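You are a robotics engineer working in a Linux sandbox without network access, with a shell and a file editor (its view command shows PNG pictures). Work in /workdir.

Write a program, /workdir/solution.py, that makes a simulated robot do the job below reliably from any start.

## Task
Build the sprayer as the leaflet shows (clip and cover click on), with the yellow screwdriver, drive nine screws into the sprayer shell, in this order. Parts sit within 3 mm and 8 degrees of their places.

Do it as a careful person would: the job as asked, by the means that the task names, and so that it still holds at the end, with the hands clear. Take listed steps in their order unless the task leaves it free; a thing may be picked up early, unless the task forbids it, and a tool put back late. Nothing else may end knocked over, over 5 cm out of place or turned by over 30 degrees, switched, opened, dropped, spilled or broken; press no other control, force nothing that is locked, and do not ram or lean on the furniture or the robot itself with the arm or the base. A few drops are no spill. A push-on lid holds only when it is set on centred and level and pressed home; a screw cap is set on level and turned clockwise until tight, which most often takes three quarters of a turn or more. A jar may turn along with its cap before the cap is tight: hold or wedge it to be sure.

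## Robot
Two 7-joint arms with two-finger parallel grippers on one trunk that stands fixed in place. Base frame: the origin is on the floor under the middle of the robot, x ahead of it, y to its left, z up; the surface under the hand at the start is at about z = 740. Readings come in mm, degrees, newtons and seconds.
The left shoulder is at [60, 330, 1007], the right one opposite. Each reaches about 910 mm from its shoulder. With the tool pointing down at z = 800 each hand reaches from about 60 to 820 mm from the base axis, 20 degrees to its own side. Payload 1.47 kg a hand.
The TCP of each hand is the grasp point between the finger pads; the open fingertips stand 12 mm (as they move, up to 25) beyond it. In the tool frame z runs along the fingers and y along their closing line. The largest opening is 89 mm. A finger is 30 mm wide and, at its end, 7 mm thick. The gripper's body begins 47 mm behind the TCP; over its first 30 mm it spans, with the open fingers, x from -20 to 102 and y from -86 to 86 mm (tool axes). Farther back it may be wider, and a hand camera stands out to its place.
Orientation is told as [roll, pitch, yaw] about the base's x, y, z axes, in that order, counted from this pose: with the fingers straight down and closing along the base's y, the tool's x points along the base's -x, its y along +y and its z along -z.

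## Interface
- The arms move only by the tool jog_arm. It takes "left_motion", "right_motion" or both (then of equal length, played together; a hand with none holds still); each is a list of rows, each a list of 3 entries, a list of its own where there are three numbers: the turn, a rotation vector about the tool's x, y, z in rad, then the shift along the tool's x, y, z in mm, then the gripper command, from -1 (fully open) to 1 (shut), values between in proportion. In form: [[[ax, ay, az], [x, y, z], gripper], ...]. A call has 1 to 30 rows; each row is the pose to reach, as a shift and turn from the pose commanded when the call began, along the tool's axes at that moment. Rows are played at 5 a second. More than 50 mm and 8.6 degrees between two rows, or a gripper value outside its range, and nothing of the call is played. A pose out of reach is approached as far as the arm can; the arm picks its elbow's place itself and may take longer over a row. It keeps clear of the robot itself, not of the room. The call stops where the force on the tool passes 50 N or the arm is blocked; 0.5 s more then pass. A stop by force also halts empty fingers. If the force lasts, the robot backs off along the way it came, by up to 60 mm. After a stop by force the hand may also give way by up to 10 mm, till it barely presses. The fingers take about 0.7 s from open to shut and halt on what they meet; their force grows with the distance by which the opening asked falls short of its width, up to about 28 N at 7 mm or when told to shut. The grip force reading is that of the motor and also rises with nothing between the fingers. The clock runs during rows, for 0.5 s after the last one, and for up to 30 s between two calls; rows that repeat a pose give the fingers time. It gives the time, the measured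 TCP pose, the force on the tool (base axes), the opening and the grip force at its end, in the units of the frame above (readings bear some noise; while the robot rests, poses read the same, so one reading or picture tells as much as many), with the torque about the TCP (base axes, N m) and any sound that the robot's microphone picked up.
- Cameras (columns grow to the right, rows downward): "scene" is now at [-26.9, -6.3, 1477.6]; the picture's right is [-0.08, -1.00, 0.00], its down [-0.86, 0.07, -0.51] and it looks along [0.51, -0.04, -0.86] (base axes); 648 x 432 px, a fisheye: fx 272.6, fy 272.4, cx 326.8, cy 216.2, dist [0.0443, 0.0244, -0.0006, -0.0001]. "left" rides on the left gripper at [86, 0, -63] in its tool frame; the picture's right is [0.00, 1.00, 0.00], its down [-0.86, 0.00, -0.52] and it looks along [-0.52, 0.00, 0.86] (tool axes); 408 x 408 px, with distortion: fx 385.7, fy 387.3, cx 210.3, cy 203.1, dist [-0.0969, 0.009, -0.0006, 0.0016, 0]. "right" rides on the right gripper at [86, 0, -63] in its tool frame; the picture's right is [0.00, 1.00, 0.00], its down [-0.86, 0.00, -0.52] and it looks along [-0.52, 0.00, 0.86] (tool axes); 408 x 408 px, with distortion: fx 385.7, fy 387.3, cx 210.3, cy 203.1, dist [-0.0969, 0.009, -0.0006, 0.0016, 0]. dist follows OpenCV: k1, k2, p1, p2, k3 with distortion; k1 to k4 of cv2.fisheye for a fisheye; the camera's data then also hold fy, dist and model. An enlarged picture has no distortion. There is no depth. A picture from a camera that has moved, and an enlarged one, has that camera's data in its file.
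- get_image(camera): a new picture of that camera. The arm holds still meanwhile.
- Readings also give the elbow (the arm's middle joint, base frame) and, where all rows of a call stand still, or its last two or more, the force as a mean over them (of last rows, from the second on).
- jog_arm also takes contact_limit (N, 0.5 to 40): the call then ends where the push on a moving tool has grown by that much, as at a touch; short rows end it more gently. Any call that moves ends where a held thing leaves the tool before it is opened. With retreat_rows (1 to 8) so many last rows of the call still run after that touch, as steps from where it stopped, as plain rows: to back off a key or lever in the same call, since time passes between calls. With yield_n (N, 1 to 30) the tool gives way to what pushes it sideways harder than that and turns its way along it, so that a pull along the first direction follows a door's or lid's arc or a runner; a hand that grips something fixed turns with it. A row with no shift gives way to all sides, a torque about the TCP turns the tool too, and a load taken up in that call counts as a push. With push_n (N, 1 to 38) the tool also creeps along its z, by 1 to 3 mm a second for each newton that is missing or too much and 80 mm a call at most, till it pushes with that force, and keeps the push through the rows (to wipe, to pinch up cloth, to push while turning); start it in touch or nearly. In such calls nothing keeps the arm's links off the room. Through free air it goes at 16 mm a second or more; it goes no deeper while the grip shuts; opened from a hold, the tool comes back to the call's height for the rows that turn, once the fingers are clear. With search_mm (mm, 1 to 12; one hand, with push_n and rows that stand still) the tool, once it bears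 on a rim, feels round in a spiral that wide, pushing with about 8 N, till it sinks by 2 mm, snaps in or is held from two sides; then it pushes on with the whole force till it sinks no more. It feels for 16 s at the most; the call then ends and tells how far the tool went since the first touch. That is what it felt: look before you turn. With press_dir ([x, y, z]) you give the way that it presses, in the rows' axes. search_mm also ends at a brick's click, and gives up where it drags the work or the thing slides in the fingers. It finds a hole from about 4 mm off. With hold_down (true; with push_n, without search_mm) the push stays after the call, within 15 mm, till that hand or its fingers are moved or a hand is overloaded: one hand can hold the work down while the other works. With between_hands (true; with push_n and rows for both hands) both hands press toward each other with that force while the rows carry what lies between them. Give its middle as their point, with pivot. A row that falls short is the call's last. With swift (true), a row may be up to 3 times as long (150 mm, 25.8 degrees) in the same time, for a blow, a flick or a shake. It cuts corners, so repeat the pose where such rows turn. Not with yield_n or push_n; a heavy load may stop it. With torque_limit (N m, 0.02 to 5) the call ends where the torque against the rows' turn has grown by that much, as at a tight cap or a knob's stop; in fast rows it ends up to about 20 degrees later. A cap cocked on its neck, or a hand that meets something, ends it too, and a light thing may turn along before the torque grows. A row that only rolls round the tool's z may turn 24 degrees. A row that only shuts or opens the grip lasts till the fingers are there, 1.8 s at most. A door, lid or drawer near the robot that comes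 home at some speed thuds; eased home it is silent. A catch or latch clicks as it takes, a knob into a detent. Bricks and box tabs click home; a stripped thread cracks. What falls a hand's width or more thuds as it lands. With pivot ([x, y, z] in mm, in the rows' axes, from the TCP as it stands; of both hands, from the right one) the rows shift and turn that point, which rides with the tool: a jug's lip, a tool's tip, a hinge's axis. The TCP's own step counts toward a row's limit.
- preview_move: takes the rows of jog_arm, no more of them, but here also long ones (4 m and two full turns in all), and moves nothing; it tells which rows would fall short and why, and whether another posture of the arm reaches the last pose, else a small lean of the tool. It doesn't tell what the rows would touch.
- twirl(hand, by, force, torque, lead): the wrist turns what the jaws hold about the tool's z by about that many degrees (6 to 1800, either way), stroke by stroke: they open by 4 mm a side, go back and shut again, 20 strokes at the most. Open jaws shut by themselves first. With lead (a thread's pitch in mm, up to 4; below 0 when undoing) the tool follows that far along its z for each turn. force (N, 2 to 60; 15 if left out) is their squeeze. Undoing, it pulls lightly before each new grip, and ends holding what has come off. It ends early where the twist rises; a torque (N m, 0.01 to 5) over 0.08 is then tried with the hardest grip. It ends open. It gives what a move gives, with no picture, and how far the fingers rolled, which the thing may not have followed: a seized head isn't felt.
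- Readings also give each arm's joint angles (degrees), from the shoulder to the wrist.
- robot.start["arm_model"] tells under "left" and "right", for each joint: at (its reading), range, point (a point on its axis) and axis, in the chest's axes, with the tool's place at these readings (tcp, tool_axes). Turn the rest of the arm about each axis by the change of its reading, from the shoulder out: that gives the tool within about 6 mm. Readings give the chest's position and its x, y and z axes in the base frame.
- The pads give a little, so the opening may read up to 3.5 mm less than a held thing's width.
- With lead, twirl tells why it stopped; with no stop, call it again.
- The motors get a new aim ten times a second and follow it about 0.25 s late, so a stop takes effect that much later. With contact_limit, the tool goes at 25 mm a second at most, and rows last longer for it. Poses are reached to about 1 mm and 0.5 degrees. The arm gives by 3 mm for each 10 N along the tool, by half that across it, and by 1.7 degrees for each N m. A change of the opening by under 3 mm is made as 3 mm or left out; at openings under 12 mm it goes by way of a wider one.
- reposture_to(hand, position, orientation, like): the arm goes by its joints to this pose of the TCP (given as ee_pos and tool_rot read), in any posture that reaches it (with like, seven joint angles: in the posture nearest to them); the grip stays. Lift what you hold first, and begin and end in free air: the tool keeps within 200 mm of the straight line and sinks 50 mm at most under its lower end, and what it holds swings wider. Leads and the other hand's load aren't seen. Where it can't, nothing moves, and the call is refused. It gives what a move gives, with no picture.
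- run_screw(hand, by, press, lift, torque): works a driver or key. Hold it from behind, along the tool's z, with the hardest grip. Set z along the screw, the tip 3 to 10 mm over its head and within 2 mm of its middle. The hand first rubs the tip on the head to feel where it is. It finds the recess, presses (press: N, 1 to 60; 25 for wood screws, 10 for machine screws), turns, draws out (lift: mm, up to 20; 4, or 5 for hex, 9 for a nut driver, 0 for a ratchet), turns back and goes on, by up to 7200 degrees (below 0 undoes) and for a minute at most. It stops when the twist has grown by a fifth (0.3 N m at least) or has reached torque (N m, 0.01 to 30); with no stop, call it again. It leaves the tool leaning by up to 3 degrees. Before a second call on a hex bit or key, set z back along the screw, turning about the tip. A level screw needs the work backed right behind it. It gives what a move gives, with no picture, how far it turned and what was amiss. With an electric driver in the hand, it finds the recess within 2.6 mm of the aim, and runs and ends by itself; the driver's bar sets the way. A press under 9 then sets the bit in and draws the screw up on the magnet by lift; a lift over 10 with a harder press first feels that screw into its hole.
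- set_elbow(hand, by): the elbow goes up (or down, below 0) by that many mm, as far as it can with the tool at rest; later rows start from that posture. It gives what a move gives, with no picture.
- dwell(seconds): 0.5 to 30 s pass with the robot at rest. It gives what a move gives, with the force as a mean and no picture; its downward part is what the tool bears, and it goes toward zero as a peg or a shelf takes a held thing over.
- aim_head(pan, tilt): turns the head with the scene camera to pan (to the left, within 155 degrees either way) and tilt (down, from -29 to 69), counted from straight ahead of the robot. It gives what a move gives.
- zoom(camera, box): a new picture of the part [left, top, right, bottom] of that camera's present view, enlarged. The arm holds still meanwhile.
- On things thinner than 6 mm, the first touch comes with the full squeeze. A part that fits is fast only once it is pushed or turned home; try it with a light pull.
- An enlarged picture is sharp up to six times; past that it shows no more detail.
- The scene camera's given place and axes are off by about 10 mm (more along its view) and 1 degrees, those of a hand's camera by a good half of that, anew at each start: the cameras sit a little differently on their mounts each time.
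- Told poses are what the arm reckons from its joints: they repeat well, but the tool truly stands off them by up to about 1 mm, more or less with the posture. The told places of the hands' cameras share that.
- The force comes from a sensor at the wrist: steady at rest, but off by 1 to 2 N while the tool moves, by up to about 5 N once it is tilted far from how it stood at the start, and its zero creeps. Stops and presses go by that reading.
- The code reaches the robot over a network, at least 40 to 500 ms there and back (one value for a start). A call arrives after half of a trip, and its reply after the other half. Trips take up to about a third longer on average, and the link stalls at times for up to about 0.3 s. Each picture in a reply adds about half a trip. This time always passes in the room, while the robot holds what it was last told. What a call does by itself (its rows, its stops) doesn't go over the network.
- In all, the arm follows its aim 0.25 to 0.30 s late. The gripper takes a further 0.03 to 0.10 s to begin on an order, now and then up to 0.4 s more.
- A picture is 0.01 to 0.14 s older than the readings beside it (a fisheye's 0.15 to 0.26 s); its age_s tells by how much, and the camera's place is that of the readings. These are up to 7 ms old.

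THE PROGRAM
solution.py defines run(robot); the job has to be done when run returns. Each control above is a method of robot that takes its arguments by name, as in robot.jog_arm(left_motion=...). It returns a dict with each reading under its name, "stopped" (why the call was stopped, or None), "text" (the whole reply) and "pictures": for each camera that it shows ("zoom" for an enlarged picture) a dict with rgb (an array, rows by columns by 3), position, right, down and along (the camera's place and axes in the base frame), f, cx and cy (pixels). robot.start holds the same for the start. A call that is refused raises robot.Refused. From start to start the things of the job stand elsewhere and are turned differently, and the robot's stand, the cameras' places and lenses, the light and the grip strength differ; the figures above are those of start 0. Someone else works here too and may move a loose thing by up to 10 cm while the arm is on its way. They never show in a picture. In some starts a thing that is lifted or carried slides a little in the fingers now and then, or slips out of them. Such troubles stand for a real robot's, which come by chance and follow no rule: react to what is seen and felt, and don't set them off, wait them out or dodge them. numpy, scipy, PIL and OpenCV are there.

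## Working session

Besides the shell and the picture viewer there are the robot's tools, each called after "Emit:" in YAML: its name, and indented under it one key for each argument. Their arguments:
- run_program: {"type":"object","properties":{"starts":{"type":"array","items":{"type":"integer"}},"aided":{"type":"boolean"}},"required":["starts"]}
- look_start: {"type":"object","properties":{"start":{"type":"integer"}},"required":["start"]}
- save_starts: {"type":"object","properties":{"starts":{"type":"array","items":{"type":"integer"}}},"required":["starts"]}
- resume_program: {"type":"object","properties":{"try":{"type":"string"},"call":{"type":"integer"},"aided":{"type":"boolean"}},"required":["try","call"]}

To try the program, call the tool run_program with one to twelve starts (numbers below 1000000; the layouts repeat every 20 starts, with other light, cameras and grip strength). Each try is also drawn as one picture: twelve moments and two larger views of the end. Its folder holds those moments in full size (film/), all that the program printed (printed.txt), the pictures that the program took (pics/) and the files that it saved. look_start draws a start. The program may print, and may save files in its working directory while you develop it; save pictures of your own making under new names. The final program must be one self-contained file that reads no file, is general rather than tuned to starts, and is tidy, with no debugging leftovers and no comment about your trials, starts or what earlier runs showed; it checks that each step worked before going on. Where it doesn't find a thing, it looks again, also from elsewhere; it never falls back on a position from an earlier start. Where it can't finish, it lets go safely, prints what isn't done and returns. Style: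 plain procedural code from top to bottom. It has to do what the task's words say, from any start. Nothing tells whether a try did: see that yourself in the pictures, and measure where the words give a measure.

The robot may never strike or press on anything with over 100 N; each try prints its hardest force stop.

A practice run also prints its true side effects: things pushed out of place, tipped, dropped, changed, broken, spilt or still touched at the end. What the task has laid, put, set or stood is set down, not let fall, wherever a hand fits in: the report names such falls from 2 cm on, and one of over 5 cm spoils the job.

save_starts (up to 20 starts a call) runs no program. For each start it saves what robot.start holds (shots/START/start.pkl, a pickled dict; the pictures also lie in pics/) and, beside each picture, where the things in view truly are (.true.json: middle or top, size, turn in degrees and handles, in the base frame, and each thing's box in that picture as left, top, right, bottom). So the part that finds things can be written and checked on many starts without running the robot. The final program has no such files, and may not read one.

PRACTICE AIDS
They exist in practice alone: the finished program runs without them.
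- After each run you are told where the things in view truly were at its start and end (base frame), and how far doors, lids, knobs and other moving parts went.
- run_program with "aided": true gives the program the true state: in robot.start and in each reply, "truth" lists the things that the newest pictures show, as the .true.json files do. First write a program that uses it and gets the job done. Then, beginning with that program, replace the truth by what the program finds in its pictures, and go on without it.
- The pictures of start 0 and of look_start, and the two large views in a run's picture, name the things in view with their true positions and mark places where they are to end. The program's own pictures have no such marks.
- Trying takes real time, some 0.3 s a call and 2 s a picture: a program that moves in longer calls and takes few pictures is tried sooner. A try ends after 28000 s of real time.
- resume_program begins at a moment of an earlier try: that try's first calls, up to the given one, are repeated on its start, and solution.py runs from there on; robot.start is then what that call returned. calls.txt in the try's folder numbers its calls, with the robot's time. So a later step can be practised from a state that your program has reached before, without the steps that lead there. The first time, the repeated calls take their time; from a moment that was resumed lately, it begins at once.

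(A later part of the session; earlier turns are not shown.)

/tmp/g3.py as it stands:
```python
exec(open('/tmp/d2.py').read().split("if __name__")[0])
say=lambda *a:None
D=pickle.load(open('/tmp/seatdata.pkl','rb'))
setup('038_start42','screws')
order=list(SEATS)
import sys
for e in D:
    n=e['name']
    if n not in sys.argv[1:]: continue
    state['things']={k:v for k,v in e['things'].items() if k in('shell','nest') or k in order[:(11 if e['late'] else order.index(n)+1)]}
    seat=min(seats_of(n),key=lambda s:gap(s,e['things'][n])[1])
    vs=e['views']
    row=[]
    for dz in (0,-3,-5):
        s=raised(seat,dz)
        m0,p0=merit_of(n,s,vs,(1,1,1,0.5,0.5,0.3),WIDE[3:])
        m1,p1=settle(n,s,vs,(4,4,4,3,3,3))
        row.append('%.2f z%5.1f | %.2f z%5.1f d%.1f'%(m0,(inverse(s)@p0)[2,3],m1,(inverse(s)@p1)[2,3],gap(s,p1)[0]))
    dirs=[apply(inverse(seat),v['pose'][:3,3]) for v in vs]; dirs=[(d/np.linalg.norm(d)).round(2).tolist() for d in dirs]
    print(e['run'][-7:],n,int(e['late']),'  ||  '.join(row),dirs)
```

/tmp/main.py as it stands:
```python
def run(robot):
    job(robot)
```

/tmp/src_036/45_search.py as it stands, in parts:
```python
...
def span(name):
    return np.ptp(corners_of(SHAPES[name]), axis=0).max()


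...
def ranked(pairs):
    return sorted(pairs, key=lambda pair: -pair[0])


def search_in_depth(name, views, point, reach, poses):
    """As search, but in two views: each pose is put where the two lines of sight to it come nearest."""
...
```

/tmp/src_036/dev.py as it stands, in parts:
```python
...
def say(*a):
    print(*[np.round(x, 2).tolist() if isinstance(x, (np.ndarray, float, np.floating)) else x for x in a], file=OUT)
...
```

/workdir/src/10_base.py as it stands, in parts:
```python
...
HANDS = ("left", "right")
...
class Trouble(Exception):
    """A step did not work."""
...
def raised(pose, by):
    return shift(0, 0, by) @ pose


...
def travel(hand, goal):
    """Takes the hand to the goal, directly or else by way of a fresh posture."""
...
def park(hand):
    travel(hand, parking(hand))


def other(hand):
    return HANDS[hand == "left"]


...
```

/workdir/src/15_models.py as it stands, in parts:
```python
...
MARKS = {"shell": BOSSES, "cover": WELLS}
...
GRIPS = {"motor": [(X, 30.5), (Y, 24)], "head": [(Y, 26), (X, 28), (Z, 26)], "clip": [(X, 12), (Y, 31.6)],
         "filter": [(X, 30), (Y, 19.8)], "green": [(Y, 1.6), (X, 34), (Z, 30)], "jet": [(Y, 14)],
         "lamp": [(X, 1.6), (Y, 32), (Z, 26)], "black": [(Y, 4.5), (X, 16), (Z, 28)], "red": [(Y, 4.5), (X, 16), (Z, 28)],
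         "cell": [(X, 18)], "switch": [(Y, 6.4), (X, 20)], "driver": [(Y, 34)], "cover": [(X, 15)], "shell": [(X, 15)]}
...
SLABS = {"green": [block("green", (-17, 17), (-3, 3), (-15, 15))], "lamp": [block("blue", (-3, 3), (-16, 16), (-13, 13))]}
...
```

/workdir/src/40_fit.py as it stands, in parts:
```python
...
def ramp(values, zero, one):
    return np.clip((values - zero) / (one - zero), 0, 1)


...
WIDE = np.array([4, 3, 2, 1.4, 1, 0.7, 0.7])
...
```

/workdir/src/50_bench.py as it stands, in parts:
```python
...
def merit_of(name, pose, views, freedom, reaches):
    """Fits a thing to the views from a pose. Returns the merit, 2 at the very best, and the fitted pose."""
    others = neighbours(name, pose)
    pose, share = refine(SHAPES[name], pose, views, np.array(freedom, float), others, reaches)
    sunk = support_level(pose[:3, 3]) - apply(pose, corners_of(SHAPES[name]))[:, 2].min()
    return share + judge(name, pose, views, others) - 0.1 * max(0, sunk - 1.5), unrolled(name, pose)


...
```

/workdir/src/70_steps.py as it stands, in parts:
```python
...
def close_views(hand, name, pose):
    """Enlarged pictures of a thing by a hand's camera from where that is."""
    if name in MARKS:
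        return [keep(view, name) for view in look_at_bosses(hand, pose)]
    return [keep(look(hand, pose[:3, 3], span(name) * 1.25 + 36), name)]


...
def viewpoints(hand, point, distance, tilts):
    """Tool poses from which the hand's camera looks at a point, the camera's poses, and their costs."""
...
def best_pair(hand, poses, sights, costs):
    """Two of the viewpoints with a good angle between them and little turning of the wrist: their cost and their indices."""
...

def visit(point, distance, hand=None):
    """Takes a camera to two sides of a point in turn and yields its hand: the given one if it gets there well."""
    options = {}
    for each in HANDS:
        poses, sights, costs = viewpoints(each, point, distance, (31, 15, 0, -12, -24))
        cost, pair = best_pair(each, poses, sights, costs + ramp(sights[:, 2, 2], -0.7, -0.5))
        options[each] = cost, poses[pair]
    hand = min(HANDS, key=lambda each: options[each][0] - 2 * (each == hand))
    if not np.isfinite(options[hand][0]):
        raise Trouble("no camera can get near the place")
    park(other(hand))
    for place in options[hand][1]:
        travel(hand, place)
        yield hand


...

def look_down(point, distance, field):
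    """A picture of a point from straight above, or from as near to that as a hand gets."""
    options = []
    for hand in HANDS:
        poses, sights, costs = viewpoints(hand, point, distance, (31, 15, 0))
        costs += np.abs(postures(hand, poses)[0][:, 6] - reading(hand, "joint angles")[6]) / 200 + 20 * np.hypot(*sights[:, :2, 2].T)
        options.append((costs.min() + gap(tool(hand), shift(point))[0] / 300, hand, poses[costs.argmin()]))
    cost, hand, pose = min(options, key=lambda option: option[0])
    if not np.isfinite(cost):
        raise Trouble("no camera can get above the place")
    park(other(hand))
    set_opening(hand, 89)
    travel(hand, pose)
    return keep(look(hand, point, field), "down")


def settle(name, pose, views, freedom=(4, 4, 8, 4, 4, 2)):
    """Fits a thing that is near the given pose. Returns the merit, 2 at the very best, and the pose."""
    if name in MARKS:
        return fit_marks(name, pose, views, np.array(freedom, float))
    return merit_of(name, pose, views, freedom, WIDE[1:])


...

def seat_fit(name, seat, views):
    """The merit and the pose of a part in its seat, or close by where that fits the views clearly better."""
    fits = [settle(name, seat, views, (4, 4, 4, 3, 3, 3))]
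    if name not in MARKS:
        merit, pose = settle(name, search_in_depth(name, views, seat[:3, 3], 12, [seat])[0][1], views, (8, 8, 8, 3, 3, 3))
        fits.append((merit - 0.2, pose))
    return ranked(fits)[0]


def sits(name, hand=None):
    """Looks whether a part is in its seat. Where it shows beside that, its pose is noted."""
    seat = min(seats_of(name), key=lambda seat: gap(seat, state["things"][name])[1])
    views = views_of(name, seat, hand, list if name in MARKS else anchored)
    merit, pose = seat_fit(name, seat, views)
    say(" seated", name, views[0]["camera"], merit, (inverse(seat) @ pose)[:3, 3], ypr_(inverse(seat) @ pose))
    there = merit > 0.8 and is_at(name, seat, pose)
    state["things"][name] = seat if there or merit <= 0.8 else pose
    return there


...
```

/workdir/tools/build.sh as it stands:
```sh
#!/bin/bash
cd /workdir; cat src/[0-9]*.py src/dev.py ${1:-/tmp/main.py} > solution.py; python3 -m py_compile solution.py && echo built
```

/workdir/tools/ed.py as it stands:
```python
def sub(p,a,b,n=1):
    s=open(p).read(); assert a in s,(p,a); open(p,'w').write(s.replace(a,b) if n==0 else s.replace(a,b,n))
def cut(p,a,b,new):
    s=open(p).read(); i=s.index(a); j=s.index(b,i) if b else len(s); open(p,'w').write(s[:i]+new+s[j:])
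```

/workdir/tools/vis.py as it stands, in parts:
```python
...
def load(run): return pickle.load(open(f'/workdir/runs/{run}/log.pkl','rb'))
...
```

```bash
cd /workdir && (python /tmp/g3.py motor head clip filter jet > /tmp/o1.txt & python /tmp/g3.py lamp black red cell switch > /tmp/o2.txt; wait); cat > /tmp/g4.py <<'EOF'
import re,collections,numpy as np
R=collections.defaultdict(list)
for l in open('/tmp/o1.txt').readlines()+open('/tmp/o2.txt').readlines():
    p=l.split(); n=p[1]
    v=[float(x) for x in re.findall(r'-?\d+\.\d+',l.split('[[')[0])]
    R[n].append(v)
    if v[4]>1.5 or v[0]<1.1 or v[2]-v[0]>0.1: print(l.strip())
for n,v in R.items():
    v=np.array(v); print(n,len(v),'tight min %.2f med %.2f'%(v[:,0].min(),np.median(v[:,0])),'loose-tight max %.2f'%(v[:,2]-v[:,0]).max(),'3mm: gain min %.2f med %.2f; found %d'%((v[:,7]-v[:,5]).min(),np.median(v[:,7]-v[:,5]),(v[:,9]>2).sum()), 'z mean %.2f sd %.2f'%(v[:,3].mean(),v[:,3].std()))
EOF
python /tmp/g4.py
```

```text
start15 clip 0 1.79 z  1.1 | 1.92 z  1.6 d1.7  ||  1.39 z -0.0 | 1.91 z  4.6 d4.6  ||  1.32 z  0.0 | 1.36 z  1.1 d1.2 [[0.44, 0.53, 0.73], [-0.6, 0.33, 0.73]]
start20 head 0 1.72 z -0.2 | 1.74 z -0.2 d1.7  ||  1.36 z  0.1 | 1.73 z  2.7 d2.8  ||  1.27 z  0.2 | 1.37 z  0.5 d1.8 [[0.24, 0.14, 0.96], [-0.67, 0.12, 0.73]]
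start20 clip 0 1.48 z  0.3 | 1.65 z  1.7 d1.7  ||  1.30 z  0.1 | 1.67 z  4.6 d4.6  ||  1.25 z  0.0 | 1.38 z  4.2 d4.2 [[0.68, 0.11, 0.73], [-0.17, 0.5, 0.85]]
start33 clip 0 1.70 z  0.6 | 1.87 z  1.3 d1.4  ||  1.53 z  0.0 | 1.87 z  4.3 d4.3  ||  1.47 z  0.0 | 1.65 z  5.2 d5.2 [[0.69, -0.11, 0.71], [0.0, 0.53, 0.85]]
start33 filter 1 1.73 z -0.2 | 1.83 z -0.6 d0.6  ||  1.40 z  0.3 | 1.84 z  2.4 d2.5  ||  1.47 z  0.1 | 1.83 z  4.4 d4.4 [[0.68, -0.1, 0.73], [-0.02, 0.52, 0.85]]
start35 clip 0 1.69 z  0.9 | 1.89 z  1.6 d1.6  ||  1.40 z -0.0 | 1.89 z  4.5 d4.6  ||  1.33 z -0.0 | 1.37 z  3.2 d3.2 [[0.45, 0.51, 0.74], [-0.58, 0.35, 0.74]]
start36 clip 0 1.63 z  0.3 | 1.84 z  1.7 d1.7  ||  1.58 z  0.0 | 1.84 z  4.7 d4.7  ||  1.57 z  0.0 | 1.61 z  4.2 d4.2 [[0.68, -0.14, 0.72], [0.02, 0.53, 0.85]]
start37 clip 0 1.70 z  0.7 | 1.86 z  1.4 d1.5  ||  1.36 z -0.0 | 1.85 z  4.4 d4.4  ||  1.36 z -0.0 | 1.75 z  6.1 d6.1 [[0.66, 0.12, 0.74], [-0.24, 0.63, 0.73]]
start39 clip 0 1.58 z  0.1 | 1.70 z  1.6 d1.7  ||  1.42 z  0.2 | 1.62 z  3.6 d3.6  ||  1.33 z  0.0 | 1.60 z  5.0 d5.0 [[0.68, 0.12, 0.72], [-0.25, 0.16, 0.96]]
start50 clip 0 1.63 z  0.4 | 1.80 z  1.7 d1.7  ||  1.37 z  0.0 | 1.80 z  4.7 d4.7  ||  1.36 z -0.0 | 1.81 z  6.5 d6.5 [[0.68, 0.14, 0.72], [-0.2, 0.49, 0.85]]
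start50 jet 0 1.57 z -0.5 | 1.78 z -1.3 d1.6  ||  1.60 z  0.4 | 1.77 z  1.7 d1.9  ||  1.60 z  0.0 | 1.67 z  1.9 d2.1 [[0.0, -0.01, 1.0], [-0.02, -0.82, 0.57]]
start41 clip 0 1.56 z  0.3 | 1.64 z  1.9 d1.9  ||  1.45 z  0.1 | 1.67 z  4.3 d4.3  ||  1.41 z  0.0 | 1.46 z  3.6 d3.6 [[0.67, -0.14, 0.73], [0.01, 0.52, 0.86]]
start41 jet 1 1.53 z -0.3 | 1.87 z -1.5 d1.9  ||  1.63 z  0.7 | 1.88 z  1.5 d1.9  ||  1.31 z  0.4 | 1.88 z  3.5 d3.7 [[-0.33, 0.4, 0.86], [-0.45, -0.52, 0.72]]
start42 clip 0 1.70 z  0.6 | 1.87 z  1.6 d1.6  ||  1.45 z  0.0 | 1.87 z  4.6 d4.6  ||  1.39 z  0.0 | 1.82 z  6.4 d6.4 [[0.66, 0.12, 0.74], [-0.18, 0.47, 0.87]]
start43 clip 0 1.64 z  0.5 | 1.81 z  1.7 d1.7  ||  1.42 z  0.0 | 1.83 z  4.6 d4.7  ||  1.37 z -0.0 | 1.83 z  6.7 d6.7 [[0.6, 0.33, 0.73], [-0.32, 0.4, 0.86]]
start44 clip 0 1.57 z  0.9 | 1.69 z  1.4 d1.5  ||  1.29 z -0.0 | 1.69 z  4.4 d4.4  ||  1.25 z -0.0 | 1.31 z  1.1 d1.1 [[0.61, 0.33, 0.73], [-0.43, 0.54, 0.72]]
start44 jet 0 1.73 z -0.4 | 1.92 z -0.9 d1.0  ||  1.67 z  0.5 | 1.95 z  2.0 d2.0  ||  1.43 z  0.1 | 1.96 z  4.0 d4.0 [[0.01, -0.05, 1.0], [-0.32, -0.76, 0.57]]
start45 clip 0 1.66 z  0.3 | 1.89 z  1.7 d1.8  ||  1.47 z  0.1 | 1.89 z  4.7 d4.8  ||  1.45 z  0.0 | 1.61 z  4.5 d4.5 [[0.68, -0.11, 0.73], [-0.02, 0.52, 0.85]]
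start46 clip 0 1.69 z  0.3 | 1.86 z  1.8 d1.8  ||  1.49 z  0.0 | 1.87 z  4.8 d4.8  ||  1.47 z -0.0 | 1.71 z  5.6 d5.6 [[0.69, 0.11, 0.72], [-0.17, 0.51, 0.84]]
start46 jet 0 1.57 z  0.0 | 1.77 z  2.1 d2.1  ||  1.34 z  0.1 | 1.53 z  1.3 d1.3  ||  1.29 z -0.0 | 1.39 z  1.2 d1.3 [[0.02, -0.81, 0.58], [-0.02, 0.0, 1.0]]
start47 clip 0 1.75 z  0.2 | 1.86 z  0.8 d0.9  ||  1.48 z -0.0 | 1.85 z  3.8 d3.8  ||  1.46 z -0.0 | 1.88 z  5.6 d5.6 [[-0.31, 0.36, 0.88], [-0.41, -0.49, 0.77]]
start48 motor 0 1.50 z -0.5 | 1.79 z -1.7 d2.1  ||  1.79 z -0.2 | 1.79 z  1.2 d1.6  ||  1.82 z  0.0 | 1.80 z  1.3 d1.5 [[-0.01, -0.67, 0.74], [0.17, 0.18, 0.97]]
start48 clip 0 1.59 z  0.1 | 1.91 z  1.9 d1.9  ||  1.52 z  0.1 | 1.91 z  4.9 d4.9  ||  1.47 z  0.1 | 1.56 z  3.9 d3.9 [[-0.14, 0.21, 0.97], [0.56, -0.35, 0.75]]
start48 clip 0 1.62 z  0.1 | 1.89 z  2.0 d2.1  ||  1.58 z  0.0 | 1.91 z  5.0 d5.0  ||  1.53 z  0.0 | 1.59 z  4.6 d4.6 [[0.56, -0.35, 0.75], [-0.06, 0.24, 0.97]]
start49 clip 0 1.56 z  0.6 | 1.79 z  1.7 d1.8  ||  1.28 z  0.1 | 1.78 z  4.7 d4.7  ||  1.19 z  0.0 | 1.46 z  3.9 d4.0 [[-0.61, -0.35, 0.71], [-0.18, 0.51, 0.84]]
start51 motor 0 1.92 z -0.9 | 1.93 z -1.1 d1.6  ||  1.76 z  1.1 | 1.93 z  1.9 d2.2  ||  1.42 z -0.0 | 1.93 z  3.9 d4.0 [[0.04, 0.52, 0.85], [-0.68, -0.08, 0.73]]
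start51 clip 0 1.69 z  0.8 | 1.83 z  1.6 d1.6  ||  1.38 z  0.0 | 1.84 z  4.5 d4.6  ||  1.31 z -0.0 | 1.84 z  6.6 d6.6 [[0.59, 0.34, 0.73], [-0.33, 0.4, 0.86]]
start35 cell 0 1.78 z -0.0 | 1.74 z  0.1 d1.9  ||  1.22 z  0.3 | 1.75 z  3.0 d3.6  ||  0.97 z  0.1 | 1.74 z  5.0 d5.4 [[0.01, 0.67, 0.74], [-0.66, -0.1, 0.74]]
start35 red 1 1.01 z  0.1 | 1.66 z  0.3 d1.1  ||  1.01 z  0.0 | 1.36 z  0.5 d1.1  ||  0.89 z  0.0 | 1.14 z  2.6 d2.7 [[-0.24, -0.63, 0.74], [-0.43, 0.26, 0.86]]
start39 lamp 0 1.07 z  0.2 | 1.07 z  0.3 d0.4  ||  0.60 z  0.0 | 1.08 z  3.3 d3.3  ||  0.41 z  0.1 | 0.54 z  1.3 d1.4 [[0.01, 0.53, 0.85], [0.68, -0.13, 0.72]]
start45 switch 0 1.08 z -0.1 | 1.18 z -0.9 d1.0  ||  0.80 z  0.1 | 1.21 z  2.1 d2.1  ||  0.65 z  0.0 | 1.15 z  4.0 d4.0 [[0.65, -0.12, 0.75], [0.01, 0.49, 0.87]]
start45 red 1 1.51 z  0.2 | 1.64 z  0.3 d0.6  ||  1.22 z  0.0 | 1.64 z  3.2 d3.3  ||  0.94 z  0.1 | 1.33 z  3.3 d3.3 [[0.31, 0.37, 0.87], [0.42, -0.5, 0.76]]
start48 lamp 1 1.08 z  0.4 | 1.10 z  0.5 d0.6  ||  0.37 z  0.0 | 1.09 z  3.5 d3.5  ||  0.20 z  0.1 | 1.09 z  5.5 d5.5 [[0.34, 0.36, 0.87], [0.41, -0.52, 0.75]]
start48 black 1 1.35 z -0.1 | 1.63 z -2.2 d2.3  ||  1.54 z  0.2 | 1.63 z  0.7 d1.0  ||  1.22 z  0.1 | 1.62 z  2.7 d2.7 [[0.57, -0.35, 0.74], [0.19, 0.46, 0.87]]
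start48 cell 1 1.71 z  0.9 | 1.77 z  1.6 d1.9  ||  1.19 z  0.2 | 1.77 z  4.6 d4.7  ||  0.93 z  0.1 | 1.77 z  6.6 d6.6 [[0.56, -0.35, 0.75], [0.19, 0.45, 0.87]]
motor 18 tight min 1.50 med 1.89 loose-tight max 0.29 3mm: gain min 0.00 med 0.35; found 17 z mean -0.62 sd 0.33
head 36 tight min 1.48 med 1.76 loose-tight max 0.03 3mm: gain min 0.11 med 0.43; found 35 z mean -0.34 sd 0.22
clip 49 tight min 1.48 med 1.79 loose-tight max 0.32 3mm: gain min 0.02 med 0.39; found 48 z mean 0.88 sd 0.66
filter 36 tight min 1.73 med 1.84 loose-tight max 0.10 3mm: gain min 0.22 med 0.44; found 36 z mean -0.33 sd 0.21
jet 36 tight min 1.53 med 1.73 loose-tight max 0.34 3mm: gain min 0.09 med 0.36; found 32 z mean -0.35 sd 0.66
lamp 36 tight min 1.07 med 1.52 loose-tight max 0.02 3mm: gain min 0.15 med 0.49; found 36 z mean 0.12 sd 0.25
black 36 tight min 1.35 med 1.68 loose-tight max 0.28 3mm: gain min 0.09 med 0.44; found 35 z mean -0.15 sd 0.39
red 36 tight min 1.01 med 1.71 loose-tight max 0.65 3mm: gain min 0.23 med 0.40; found 35 z mean 0.03 sd 0.24
cell 36 tight min 1.59 med 1.78 loose-tight max 0.06 3mm: gain min 0.02 med 0.41; found 36 z mean -0.20 sd 0.38
switch 36 tight min 1.08 med 1.48 loose-tight max 0.10 3mm: gain min 0.17 med 0.50; found 36 z mean -0.10 sd 0.25
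```

```bash
cd /workdir && cat > /tmp/p5.py <<'EOF'
exec(open('/workdir/tools/ed.py').read())
p='/workdir/src/70_steps.py'
cut(p,'def visit(point, distance, hand=None):','def look_down(','''def visit(name, pose, hand=None):
    """Takes a camera to two sides of a thing in turn and yields its hand: the given one if it gets there well."""
    options = {}
    for each in HANDS:
        poses, sights, costs = viewpoints(each, pose[:3, 3], max(200, 1.35 * span(name)), (31, 15, 0, -12, -24))
        edge_on = ramp(np.abs(sights[:, :3, 2] @ pose[:3, :3] @ GRIPS[name][0][0]), 0.33, 0.1) * (name in SLABS)
        cost, pair = best_pair(each, poses, sights, costs + ramp(sights[:, 2, 2], -0.7, -0.5) + 2 * edge_on)
        options[each] = cost, poses[pair]
    hand = min(HANDS, key=lambda each: options[each][0] - 2 * (each == hand))
    if not np.isfinite(options[hand][0]):
        raise Trouble(f"no camera can get near the {name}")
    park(other(hand))
    for place in options[hand][1]:
        travel(hand, place)
        yield hand


def views_of(name, pose, hand=None, correct=list):
    """Close pictures of a thing from two sides, each set with the given correction."""
    return [view for each in visit(name, pose, hand) for view in correct(close_views(each, name, pose))]


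''')
cut(p,'def seat_fit(','def sits(','''def seat_fit(name, seat, views):
    """The merit and the pose of a part in its seat, or close by where that fits the views clearly better."""
    merit, pose = settle(name, seat, views, (4, 4, 4, 3, 3, 3))
    fits = [(merit, raised(pose, max(0, seat[2, 3] - pose[2, 3])))]
    if name not in MARKS:
        fits.append(merit_of(name, seat, views, (1, 1, 1, 0.5, 0.5, 0.3), WIDE[3:]))
        merit, pose = settle(name, search_in_depth(name, views, seat[:3, 3], 12, [seat])[0][1], views, (8, 8, 8, 3, 3, 3))
        fits.append((merit - 0.2, pose))
    return ranked(fits)[0]


''')
EOF
python /tmp/p5.py && tools/build.sh && sed -n '/===== screws/,$p' runs/038_start47/out.txt | cut -c1-200 | grep -v "home\|screw at\|screw contrast" | head -90
```

```text
built
===== screws 994.5 127.84
reposture right [86.7, 12.8, -54.0, 127.0, -30.0, 30.0, 79.2] [47.71, 8.65, -13.62, 125.35, -42.5, 34.87, 87.6] [532.98, -77.11, 898.11]
   -> [46.5, 8.5, -12.2, 125.3, -42.7, 35.4, 87.8] (np.float64(0.64053786385321), np.float64(0.14420079012574766))
   tumbled 1.65 against 1.64
inspect driver right 1.64 [712.57, -224.11, 756.82] [-99.5, -0.38, 0.0] moved [1.73, 0.61] ground [0.18, 0.38] 
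 plan driver right 0.4 280 [-20.0, 0.0, 11.73] [0.0, 0.0, -1.0] [712.57, -224.11, 757.0]
  hover -0.15 [0.21, 0.01, -0.0] 0.0
TROUBLE the driver has moved 1062.0 
   tumbled 1.21 against -0.04
inspect driver right 1.16 [710.96, -150.57, 757.73] [-99.53, -0.37, 0.0] moved [73.56, 0.37] ground [0.73, 0.37] 
inspect driver right 1.65 [711.11, -150.29, 757.33] [-99.35, -0.66, 0.0] moved [0.46, 0.68] ground [0.33, 0.66] 
 plan driver right 0.42 280 [-20.0, 0.0, 11.73] [0.0, 0.0, -1.0] [711.11, -150.29, 757.0]
  hover 1.74 [-0.13, -0.59, 0.0] 0.0
   lower 5 False off [-0.18, 0.21, 0.99] F [0.4, -1.1, 1.6]
  width 34.0 34 28.3 [1.6, -1.2, 3.0]
  level True
      > stopped in row 4 (right hand): the held thing left the tool; the commanded pose is now the measured one HEARD None
TROUBLE the right hand was stopped on its way: stopped in row 4 (right hand): the held thing left the tool; the commanded pose is now the measured one 1151.1 
  let go: the driver has slipped out of the fingers
  spots driver [[706.25, -167.93, 745.0]] near [648.78, -128.29, 837.77]
   tumbled 1.62 against 1.61
inspect driver right 1.61 [707.32, -148.3, 757.85] [-102.21, -0.42, 0.0] moved [23.49, 102.21] ground [0.85, 0.42] 
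   tumbled 1.57 against 1.56
inspect driver right 1.56 [707.23, -148.23, 757.92] [-102.31, -0.56, 0.0] moved [0.93, 0.57] ground [0.92, 0.56] 
 plan driver right 0.62 280 [-18.98, 0.0, 11.68] [-0.09, 0.0, -1.0] [711.11, -150.29, 757.0]
  hover 1.77 [-0.14, -0.74, 0.0] 0.0
   lower 5 False off [0.62, 0.65, 0.35] F [1.2, -1.1, 1.2]
  width 34.0 34 28.4 [1.0, -2.1, 2.0]
  level True
   anchor left 3.48 [2.52, 1.26, 0.84]
   anchor left 4.28 [0.83, -1.14, 2.29]
   watch cost 4.69 2
   fits [0.33, 0.43, 0.5, 0.71, 0.76, 0.12, 0.13, 0.17, 0.13, 0.16, 0.21, 0.25, 0.36, 0.41, 0.45, 0.47, 0.72, 0.73, 0.7, 0.71, 0.41, 0.22, 0.25, 0.24, 0.23, 0.14, 0.14, 0.16, 0.15, 0.16, 0.15, 0.19]
   fits [0.73, 0.47, 0.71, 0.76, 0.45, 0.11, 0.12, 0.15, 0.16, 0.13, 0.19, 0.21, 0.25, 0.21, 0.4, 0.46, 0.73, 0.75, 0.77, 0.72, 0.71, 0.44, 0.35, 0.35, 0.33, 0.33, 0.18, 0.16, 0.15, 0.19, 0.17, 0.2]
   watch driver 0.76 slid 2.82 [2.75, 0.04, -0.52] [-0.34, 0.24, -0.27]  [572.84, -90.92, 903.33] [572.68, -92.07, 906.03]
   glance driver moved 3.32 share 0.9 None [-0.86, -1.04, 0.98] w 34.0
   lower 4 True off [-0.35, 0.42, 6.5] F [1.7, -0.6, 0.4]
  well 6 0 depth 7.5
  pushed [0.25, 0.62, -7.4] [-0.4, -2.9, 10.6]
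   glance driver moved 0.47 share 0.91 0.9 [-0.2, -0.15, 0.08] w 34.0
   lower 4 True off [-0.21, -0.33, 6.01] F [1.7, -0.8, 0.1]
  well 8 0 depth 7.99
  pushed [0.09, -0.23, -8.19] [0.2, -2.5, 8.0]
   glance driver moved 0.25 share 0.88 0.91 [0.09, 0.03, -0.0] w 34.0
   lower 4 True off [0.59, -0.43, 6.11] F [1.8, -0.5, 0.2]
  well 7 0 depth 7.89
  pushed [0.89, -0.23, -8.19] [0.5, -2.4, 9.6]
   glance driver moved 0.51 share 0.89 0.88 [0.15, 0.13, 0.12] w 34.0
   lower 4 True off [0.39, -0.38, 6.39] F [2.0, -0.8, 0.2]
  well 5 0 depth 7.61
  pushed [0.39, -0.28, -7.71] [0.9, -2.6, 7.6]
   glance driver moved 0.53 share 0.89 0.89 [-0.16, 0.21, 0.23] w 34.0
   lower 4 True off [0.99, -0.19, 6.6] F [1.8, -1.0, 0.3]
  well 1 0 depth 7.4
  pushed [1.09, -0.09, -7.8] [1.2, -3.1, 10.1]
   glance driver moved 0.83 share 0.91 0.89 [-0.02, -0.26, -0.25] w 34.0
   lower 4 True off [0.29, 0.12, 6.3] F [1.3, -0.8, -0.4]
  well 0 0 depth 7.7
  pushed [1.69, 0.22, -9.1] [1.5, -2.1, 8.3]
short 7.08 0.45 0 3
   glance driver moved 0.38 share 0.89 0.91 [0.16, -0.06, -0.2] w 34.0
   lower 4 True off [0.49, 0.14, 7.29] F [2.0, -1.3, -0.9]
  well 2 0 depth 6.71
  pushed [1.69, 0.54, -7.41] [1.9, -2.6, 9.3]
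short 7.2 0.46 0 3
   glance driver moved 1.37 share 0.85 0.89 [-0.41, 0.39, 0.45] w 34.0
   lower 4 True off [0.43, -0.38, 6.49] F [1.7, -1.4, 0.3]
  well 3 0 depth 7.51
  pushed [0.63, -0.38, -8.21] [2.1, -2.4, 9.1]
   glance driver moved 1.22 share 0.88 0.85 [0.46, -0.27, -0.44] w 34.0
   lower 4 True off [0.73, -0.31, 6.6] F [1.6, -1.1, 0.0]
  well 4 0 depth 7.4
  pushed [1.03, -0.51, -7.6] [0.0, -2.8, 9.8]
  level True
   glance driver moved 3.02 share 0.9 0.88 [-1.27, 0.01, -0.58] w 34.0
   watcher blocked True
   watch cost inf 0
   show [3.61, 5.06, 9.67, 11.39]
   anchor left 3.48 [1.51, 0.52, 0.04]
   anchor left 2.76 [0.35, -0.94, 2.07]
   watch cost 2.78 2
   fits [0.78, 0.78, 0.78, 0.78, 0.49, 0.1, 0.12, 0.12, 0.1, 0.11, 0.13, 0.16, 0.18, 0.15, 0.28, 0.42, 0.78, 0.78, 0.79, 0.78, 0.79, 0.36, 0.38, 0.3, 0.29, 0.25, 0.15, 0.12, 0.1, 0.09, 0.09, 0.1]
   fits [0.79, 0.72, 0.79, 0.79, 0.49, 0.11, 0.09, 0.11, 0.09, 0.09, 0.17, 0.19, 0.28, 0.3, 0.38, 0.38, 0.79, 0.79, 0.78, 0.78, 0.78, 0.35, 0.37, 0.3, 0.25, 0.22, 0.14, 0.15, 0.14, 0.13, 0.09, 0.1]
   watch driver 0.79 slid 1.9 [0.35, 1.7, -0.64] [0.47, -0.71, 0.41]  [503.08, -218.87, 821.79] [501.87, -220.8, 821.2]
   glance driver moved 6.29 share 0.91 0.9 [-1.86, -1.53, -0.12] w 34.0
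   lower 3.5 True off [0.49, 0.35, 10.6] F [1.0, -1.3, -1.4]
   placed driver 0 0.6 [0.45, 0.32, 0.64]
inspect driver right 1.66 [702.41, -150.33, 758.01] [-99.13, -0.32, 0.0] moved [8.75, 0.39] ground [1.01, 0.32] 
DONE ['screws'] 1456.0 292.52
```

```bash
cd /workdir && ls; ls runs | awk -F_ '{print $1}' | uniq -c | tr '\n' ' '; ls runs/00[1-4]*/ ; ls /tmp/*.png | head -80
```

```text
__pycache__
kin0.py
lib0.py
pics
runs
shots
solution.py
src
start0
tools
      1 002       1 003      10 004       1 005       1 006       1 007       2 008       3 009       1 010       1 011       1 012      10 013       1 014       1 015       1 016       1 017       1 018       1 019       1 020       6 021       1 022       1 023       1 024       1 025       5 026       1 027       6 028       1 029       1 030       1 031       2 032       1 033       4 034       2 035       9 036       8 037      10 038 runs/002_start0/:
calls.txt
film
film.png
pics
printed.txt
solution.py

runs/003_start0/:
calls.txt
film
film.png
pics
printed.txt
solution.py

runs/004_start1/:
calls.txt
film
film.png
pics
printed.txt
solution.py

runs/004_start12/:
calls.txt
film
film.png
pics
printed.txt
solution.py

runs/004_start14/:
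calls.txt
film
film.png
pics
printed.txt
solution.py

runs/004_start17/:
calls.txt
film
film.png
pics
printed.txt
solution.py

runs/004_start19/:
calls.txt
film
film.png
pics
printed.txt
solution.py

runs/004_start2/:
calls.txt
film
film.png
pics
printed.txt
solution.py

runs/004_start3/:
calls.txt
film
film.png
pics
printed.txt
solution.py

runs/004_start4/:
calls.txt
film
film.png
pics
printed.txt
solution.py

runs/004_start7/:
calls.txt
film
film.png
pics
printed.txt
solution.py

runs/004_start9/:
calls.txt
film
film.png
pics
printed.txt
solution.py
/tmp/g1.png
/tmp/m.png
/tmp/m2.png
/tmp/m3.png
/tmp/map21.png
/tmp/map23.png
/tmp/map24.png
/tmp/map25.png
/tmp/map26.png
/tmp/map27.png
/tmp/map28.png
/tmp/map29.png
/tmp/map30.png
```

```bash
cd /workdir && cat runs/002_start0/calls.txt | cut -c1-200 | head -30; ls runs/002_start0/pics/*.png runs/003_start0/pics/*.png; tail -30 runs/002_start0/solution.py
```

```text
1 3.0 s jog_arm
2 5.5 s jog_arm
3 6.8 s aim_head
4 6.9 s get_image
5 7.0 s zoom
6 7.1 s zoom
7 7.2 s zoom
8 7.4 s zoom
9 7.5 s zoom
10 7.7 s zoom
runs/002_start0/pics/000_left.png
runs/002_start0/pics/000_right.png
runs/002_start0/pics/000_scene.png
runs/002_start0/pics/005_scene.png
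runs/002_start0/pics/006_zoom.png
runs/002_start0/pics/007_zoom.png
runs/002_start0/pics/008_zoom.png
runs/002_start0/pics/009_zoom.png
runs/002_start0/pics/010_zoom.png
runs/002_start0/pics/011_zoom.png
runs/003_start0/pics/000_left.png
runs/003_start0/pics/000_right.png
runs/003_start0/pics/000_scene.png
runs/003_start0/pics/006_right.png
runs/003_start0/pics/007_zoom.png
runs/003_start0/pics/008_zoom.png
runs/003_start0/pics/009_zoom.png
runs/003_start0/pics/010_zoom.png
runs/003_start0/pics/011_zoom.png
runs/003_start0/pics/012_zoom.png
runs/003_start0/pics/013_zoom.png
runs/003_start0/pics/014_zoom.png
runs/003_start0/pics/015_zoom.png
runs/003_start0/pics/016_zoom.png
runs/003_start0/pics/017_zoom.png
runs/003_start0/pics/018_zoom.png
runs/003_start0/pics/020_zoom.png
def pose(hand):
    r = S['r']
    return np.array(r[hand + '_ee_pos'], float), rot_of(r[hand + '_tool_rot'])
def move(robot, hand, p, R=None, grip=None, step=45, turn=8, **kw):
    if grip is not None: S[hand + 'g'] = grip
    g = S.get(hand + 'g', -1)
    for _ in range(4):
        p0, Ra = pose(hand)
        if R is None: R = Ra
        d = Ra.T @ (np.array(p, float) - p0)
        rv = Rot.from_matrix(Ra.T @ R).as_rotvec()
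        n = max(1, int(np.ceil(max(np.linalg.norm(d) / step, np.degrees(np.linalg.norm(rv)) / turn))))
        rows = [[list(rv * k / n), list(d * k / n), g] for k in range(1, min(n, 30) + 1)]
        r = note(robot.jog_arm(**{hand + '_motion': rows}, **kw))
        if n <= 30 or r['stopped']: break
    return r
def save(name, rgb):
    cv2.imwrite(name + '.png', np.ascontiguousarray(rgb[:, :, ::-1]))
def run(robot):
    note(robot.start)
    r = move(robot, 'right', [350, -450, 1100], R0)
    print(r['text'], r.keys(), r['pictures'].keys())
    r = move(robot, 'left', [350, 450, 1100], R0)
    r = note(robot.aim_head(pan=-5, tilt=38))
    print(r['text'], r['pictures'].keys())
    r = robot.get_image(camera='scene')
    print(r['text'])
    for box in ([220,130,470,270],[240,150,310,210],[300,150,370,210],[240,200,310,260],[300,200,370,260],[360,140,450,240]):
        r = robot.zoom(camera='scene', box=box)
        print(r['text'], {k:(v.shape if k=='rgb' else v) for k,v in r['pictures']['zoom'].items()})
```

```bash
cd /workdir && python -c "
import cv2,numpy as np,glob
f=sorted(glob.glob('runs/003_start0/pics/0*_zoom.png'))[:12]
ims=[cv2.resize(cv2.imread(x),(400,400)) for x in f]
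cv2.imwrite('/tmp/m.png',np.vstack([np.hstack(ims[k:k+4]) for k in (0,4,8)]))"
```

```text
(no output)
```

View /tmp/m.png

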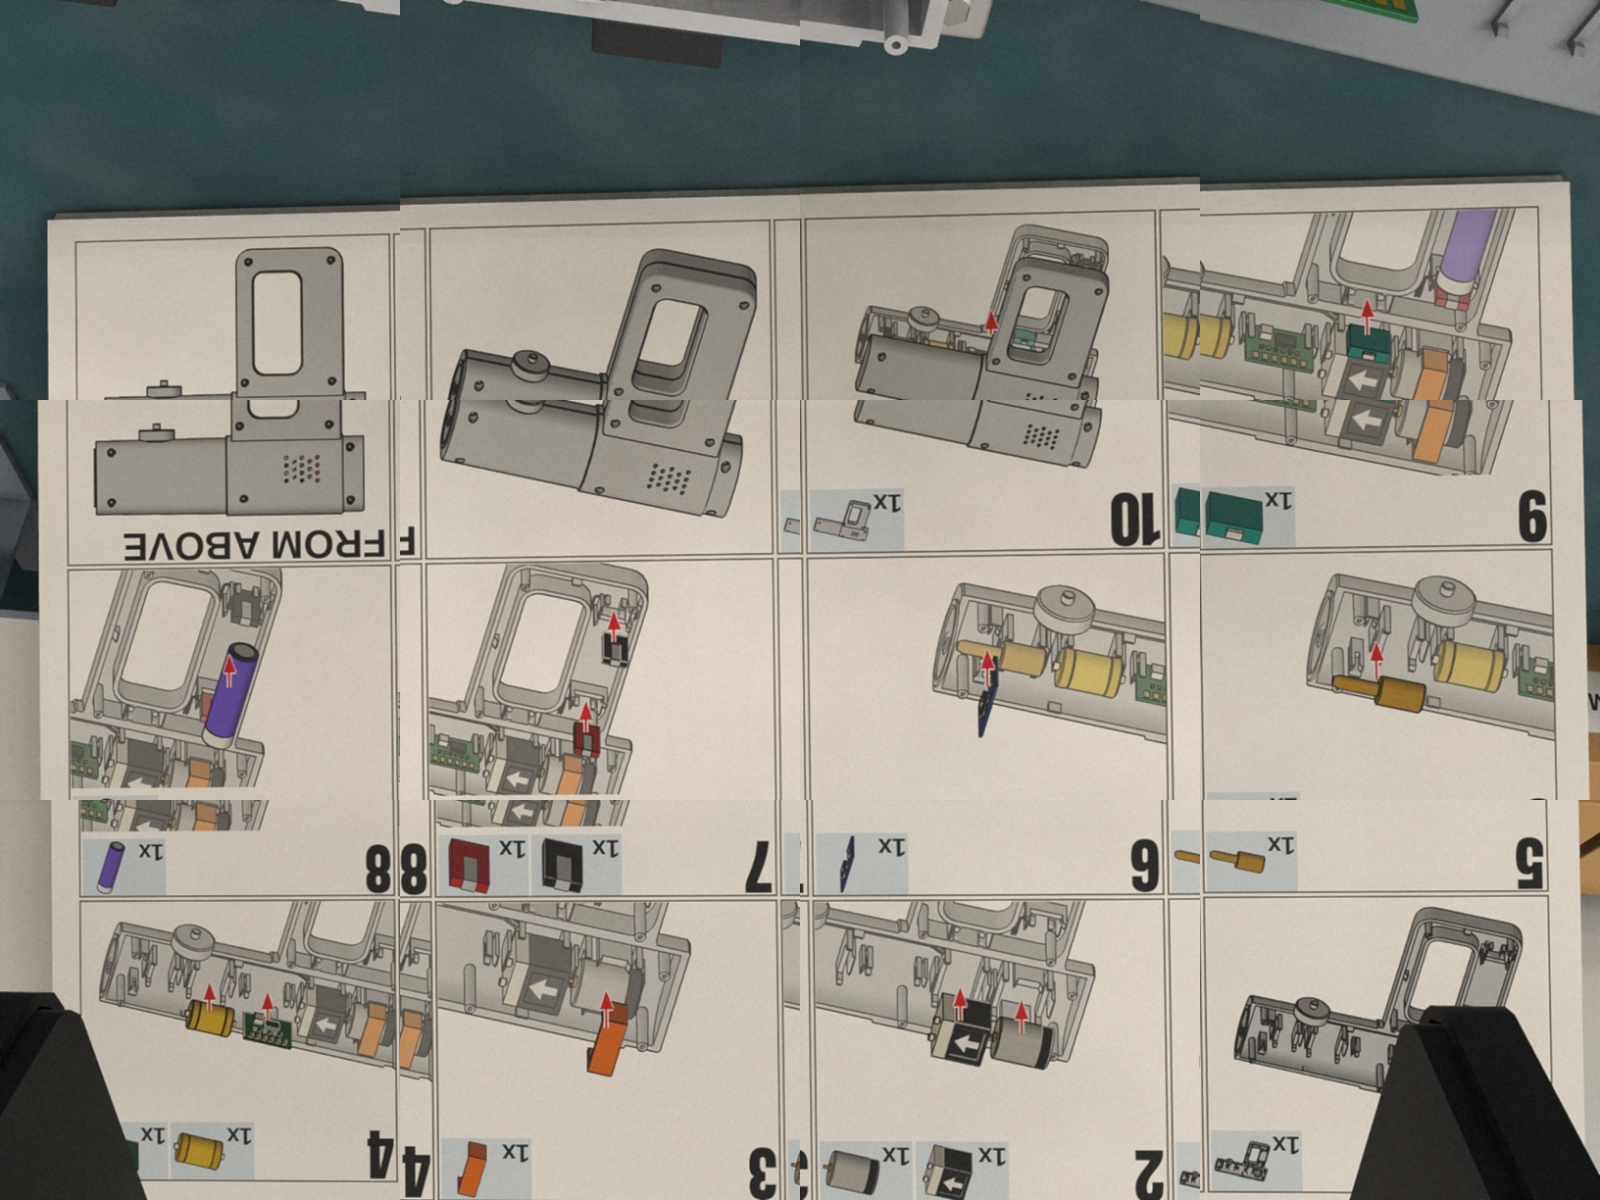

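```bash
cd /workdir && cat > /tmp/g5.py <<'EOF'
exec(open('/tmp/d2.py').read().split("if __name__")[0])
ims=[]
for n,runs in (('switch',(41,42,43,45,46,49,44,48)),('clip',(41,42,43,45))):
  for s in runs:
    L=pickle.load(open(f'/workdir/runs/038_start{s}/log.pkl','rb'))
    G=[v for v in L if v['tag']==n]
    for v in G[:2]:
        h=v['rgb'].shape[0]; ims.append(cv2.resize(v['rgb'][h//5:-h//5,h//5:-h//5],(250,250),interpolation=cv2.INTER_CUBIC))
out=np.vstack([np.hstack(ims[k:k+6]) for k in range(0,24,6)])
cv2.imwrite('/tmp/g1.png',out[:,:,::-1])
EOF
python /tmp/g5.py
```

```text
(no output)
```

View /tmp/g1.png

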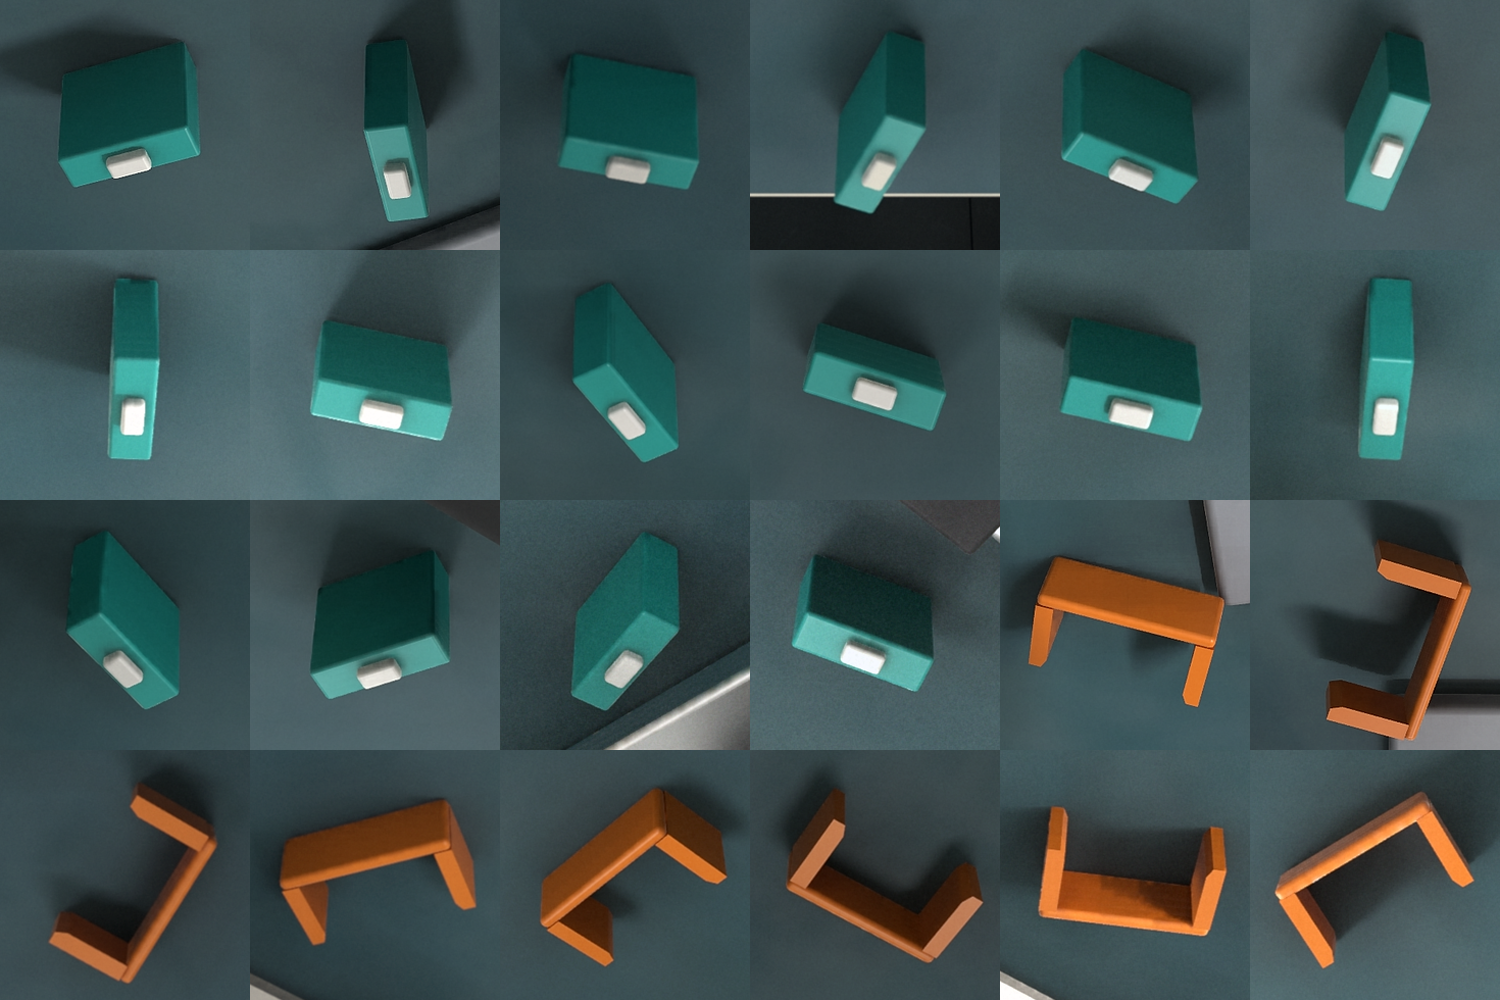

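```bash
cd /workdir && grep -n "keep(\|COUNT\|KEYS\|CHAOS\|TRUTH\|checkpoint\|view\[\"fit\|\"mouth\"\|attempt\|traceback\|time\." src/[0-9]*.py | grep -v "^[^ ]* *say(" | cut -c1-220; python - <<'EOF'
import glob
for f in sorted(glob.glob('/workdir/src/[0-9]*.py')):
    for i,l in enumerate(open(f)):
        if len(l)>141 and 'say(' not in l: print(f[13:],i+1,len(l))
EOF
```

```text
src/10_base.py:153:    COUNT[0] += 1
src/10_base.py:158:        extra = {k for k in reply if not k.startswith("stopped") and "mean force" not in k and "joints allow" not in k and k != "heard"} - KEYS
src/10_base.py:159:        if extra and KEYS: say("   NEW KEYS", [(k, reply[k]) for k in extra])
src/10_base.py:160:        KEYS.update(extra)
src/70_steps.py:8:        return [keep(view, name) for view in look_at_bosses(hand, pose)]
src/70_steps.py:9:    return [keep(look(hand, pose[:3, 3], span(name) * 1.25 + 36), name)]
src/70_steps.py:18:    offset = marks_offset(name, keep(look(views[0]["camera"], pose[:3, 3], 260), "anchor"), pose)
src/70_steps.py:77:    return keep(look(hand, point, field), "down")
src/70_steps.py:121:        views[0]["fit"], views[0]["believed"], views[0]["things"], views[0]["truth"] = pose, believed, dict(state["things"]), TRUTH.get(NAMES.get(name))
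src/70_steps.py:228:    view["fit"], view["hold"] = fitted, load["hold"]
src/70_steps.py:296:            views[waiting[0]] = anchored(close_views(watcher, name, pose) if name in MARKS else [keep(look(watcher, apply(pose, points.mean(0)), field), "watch " + name)])
src/70_steps.py:336:    keep({"views": views, "pose": pose, "load": dict(load), "tool": tool(hand), "things": dict(state["things"])}, "measure")
src/70_steps.py:439:    for attempt, offset in enumerate(aims(hand, raised(goal, 40), 1.2)):
src/70_steps.py:448:        if high < (3 if name in ("shell", *PRESS_POINTS) else 1.6) or clicked() or attempt > 1 and not snug:
src/70_steps.py:563:    view["mouth"] = mouth
src/70_steps.py:589:    for attempt, offset in enumerate(aims(hand, over_well(well, yaw, 15), 2)):
src/80_run.py:47:            checkpoint(name)
10_base.py 158 144
15_models.py 21 143
15_models.py 87 143
60_plan.py 217 142
70_steps.py 121 153
70_steps.py 296 172
70_steps.py 306 145
```

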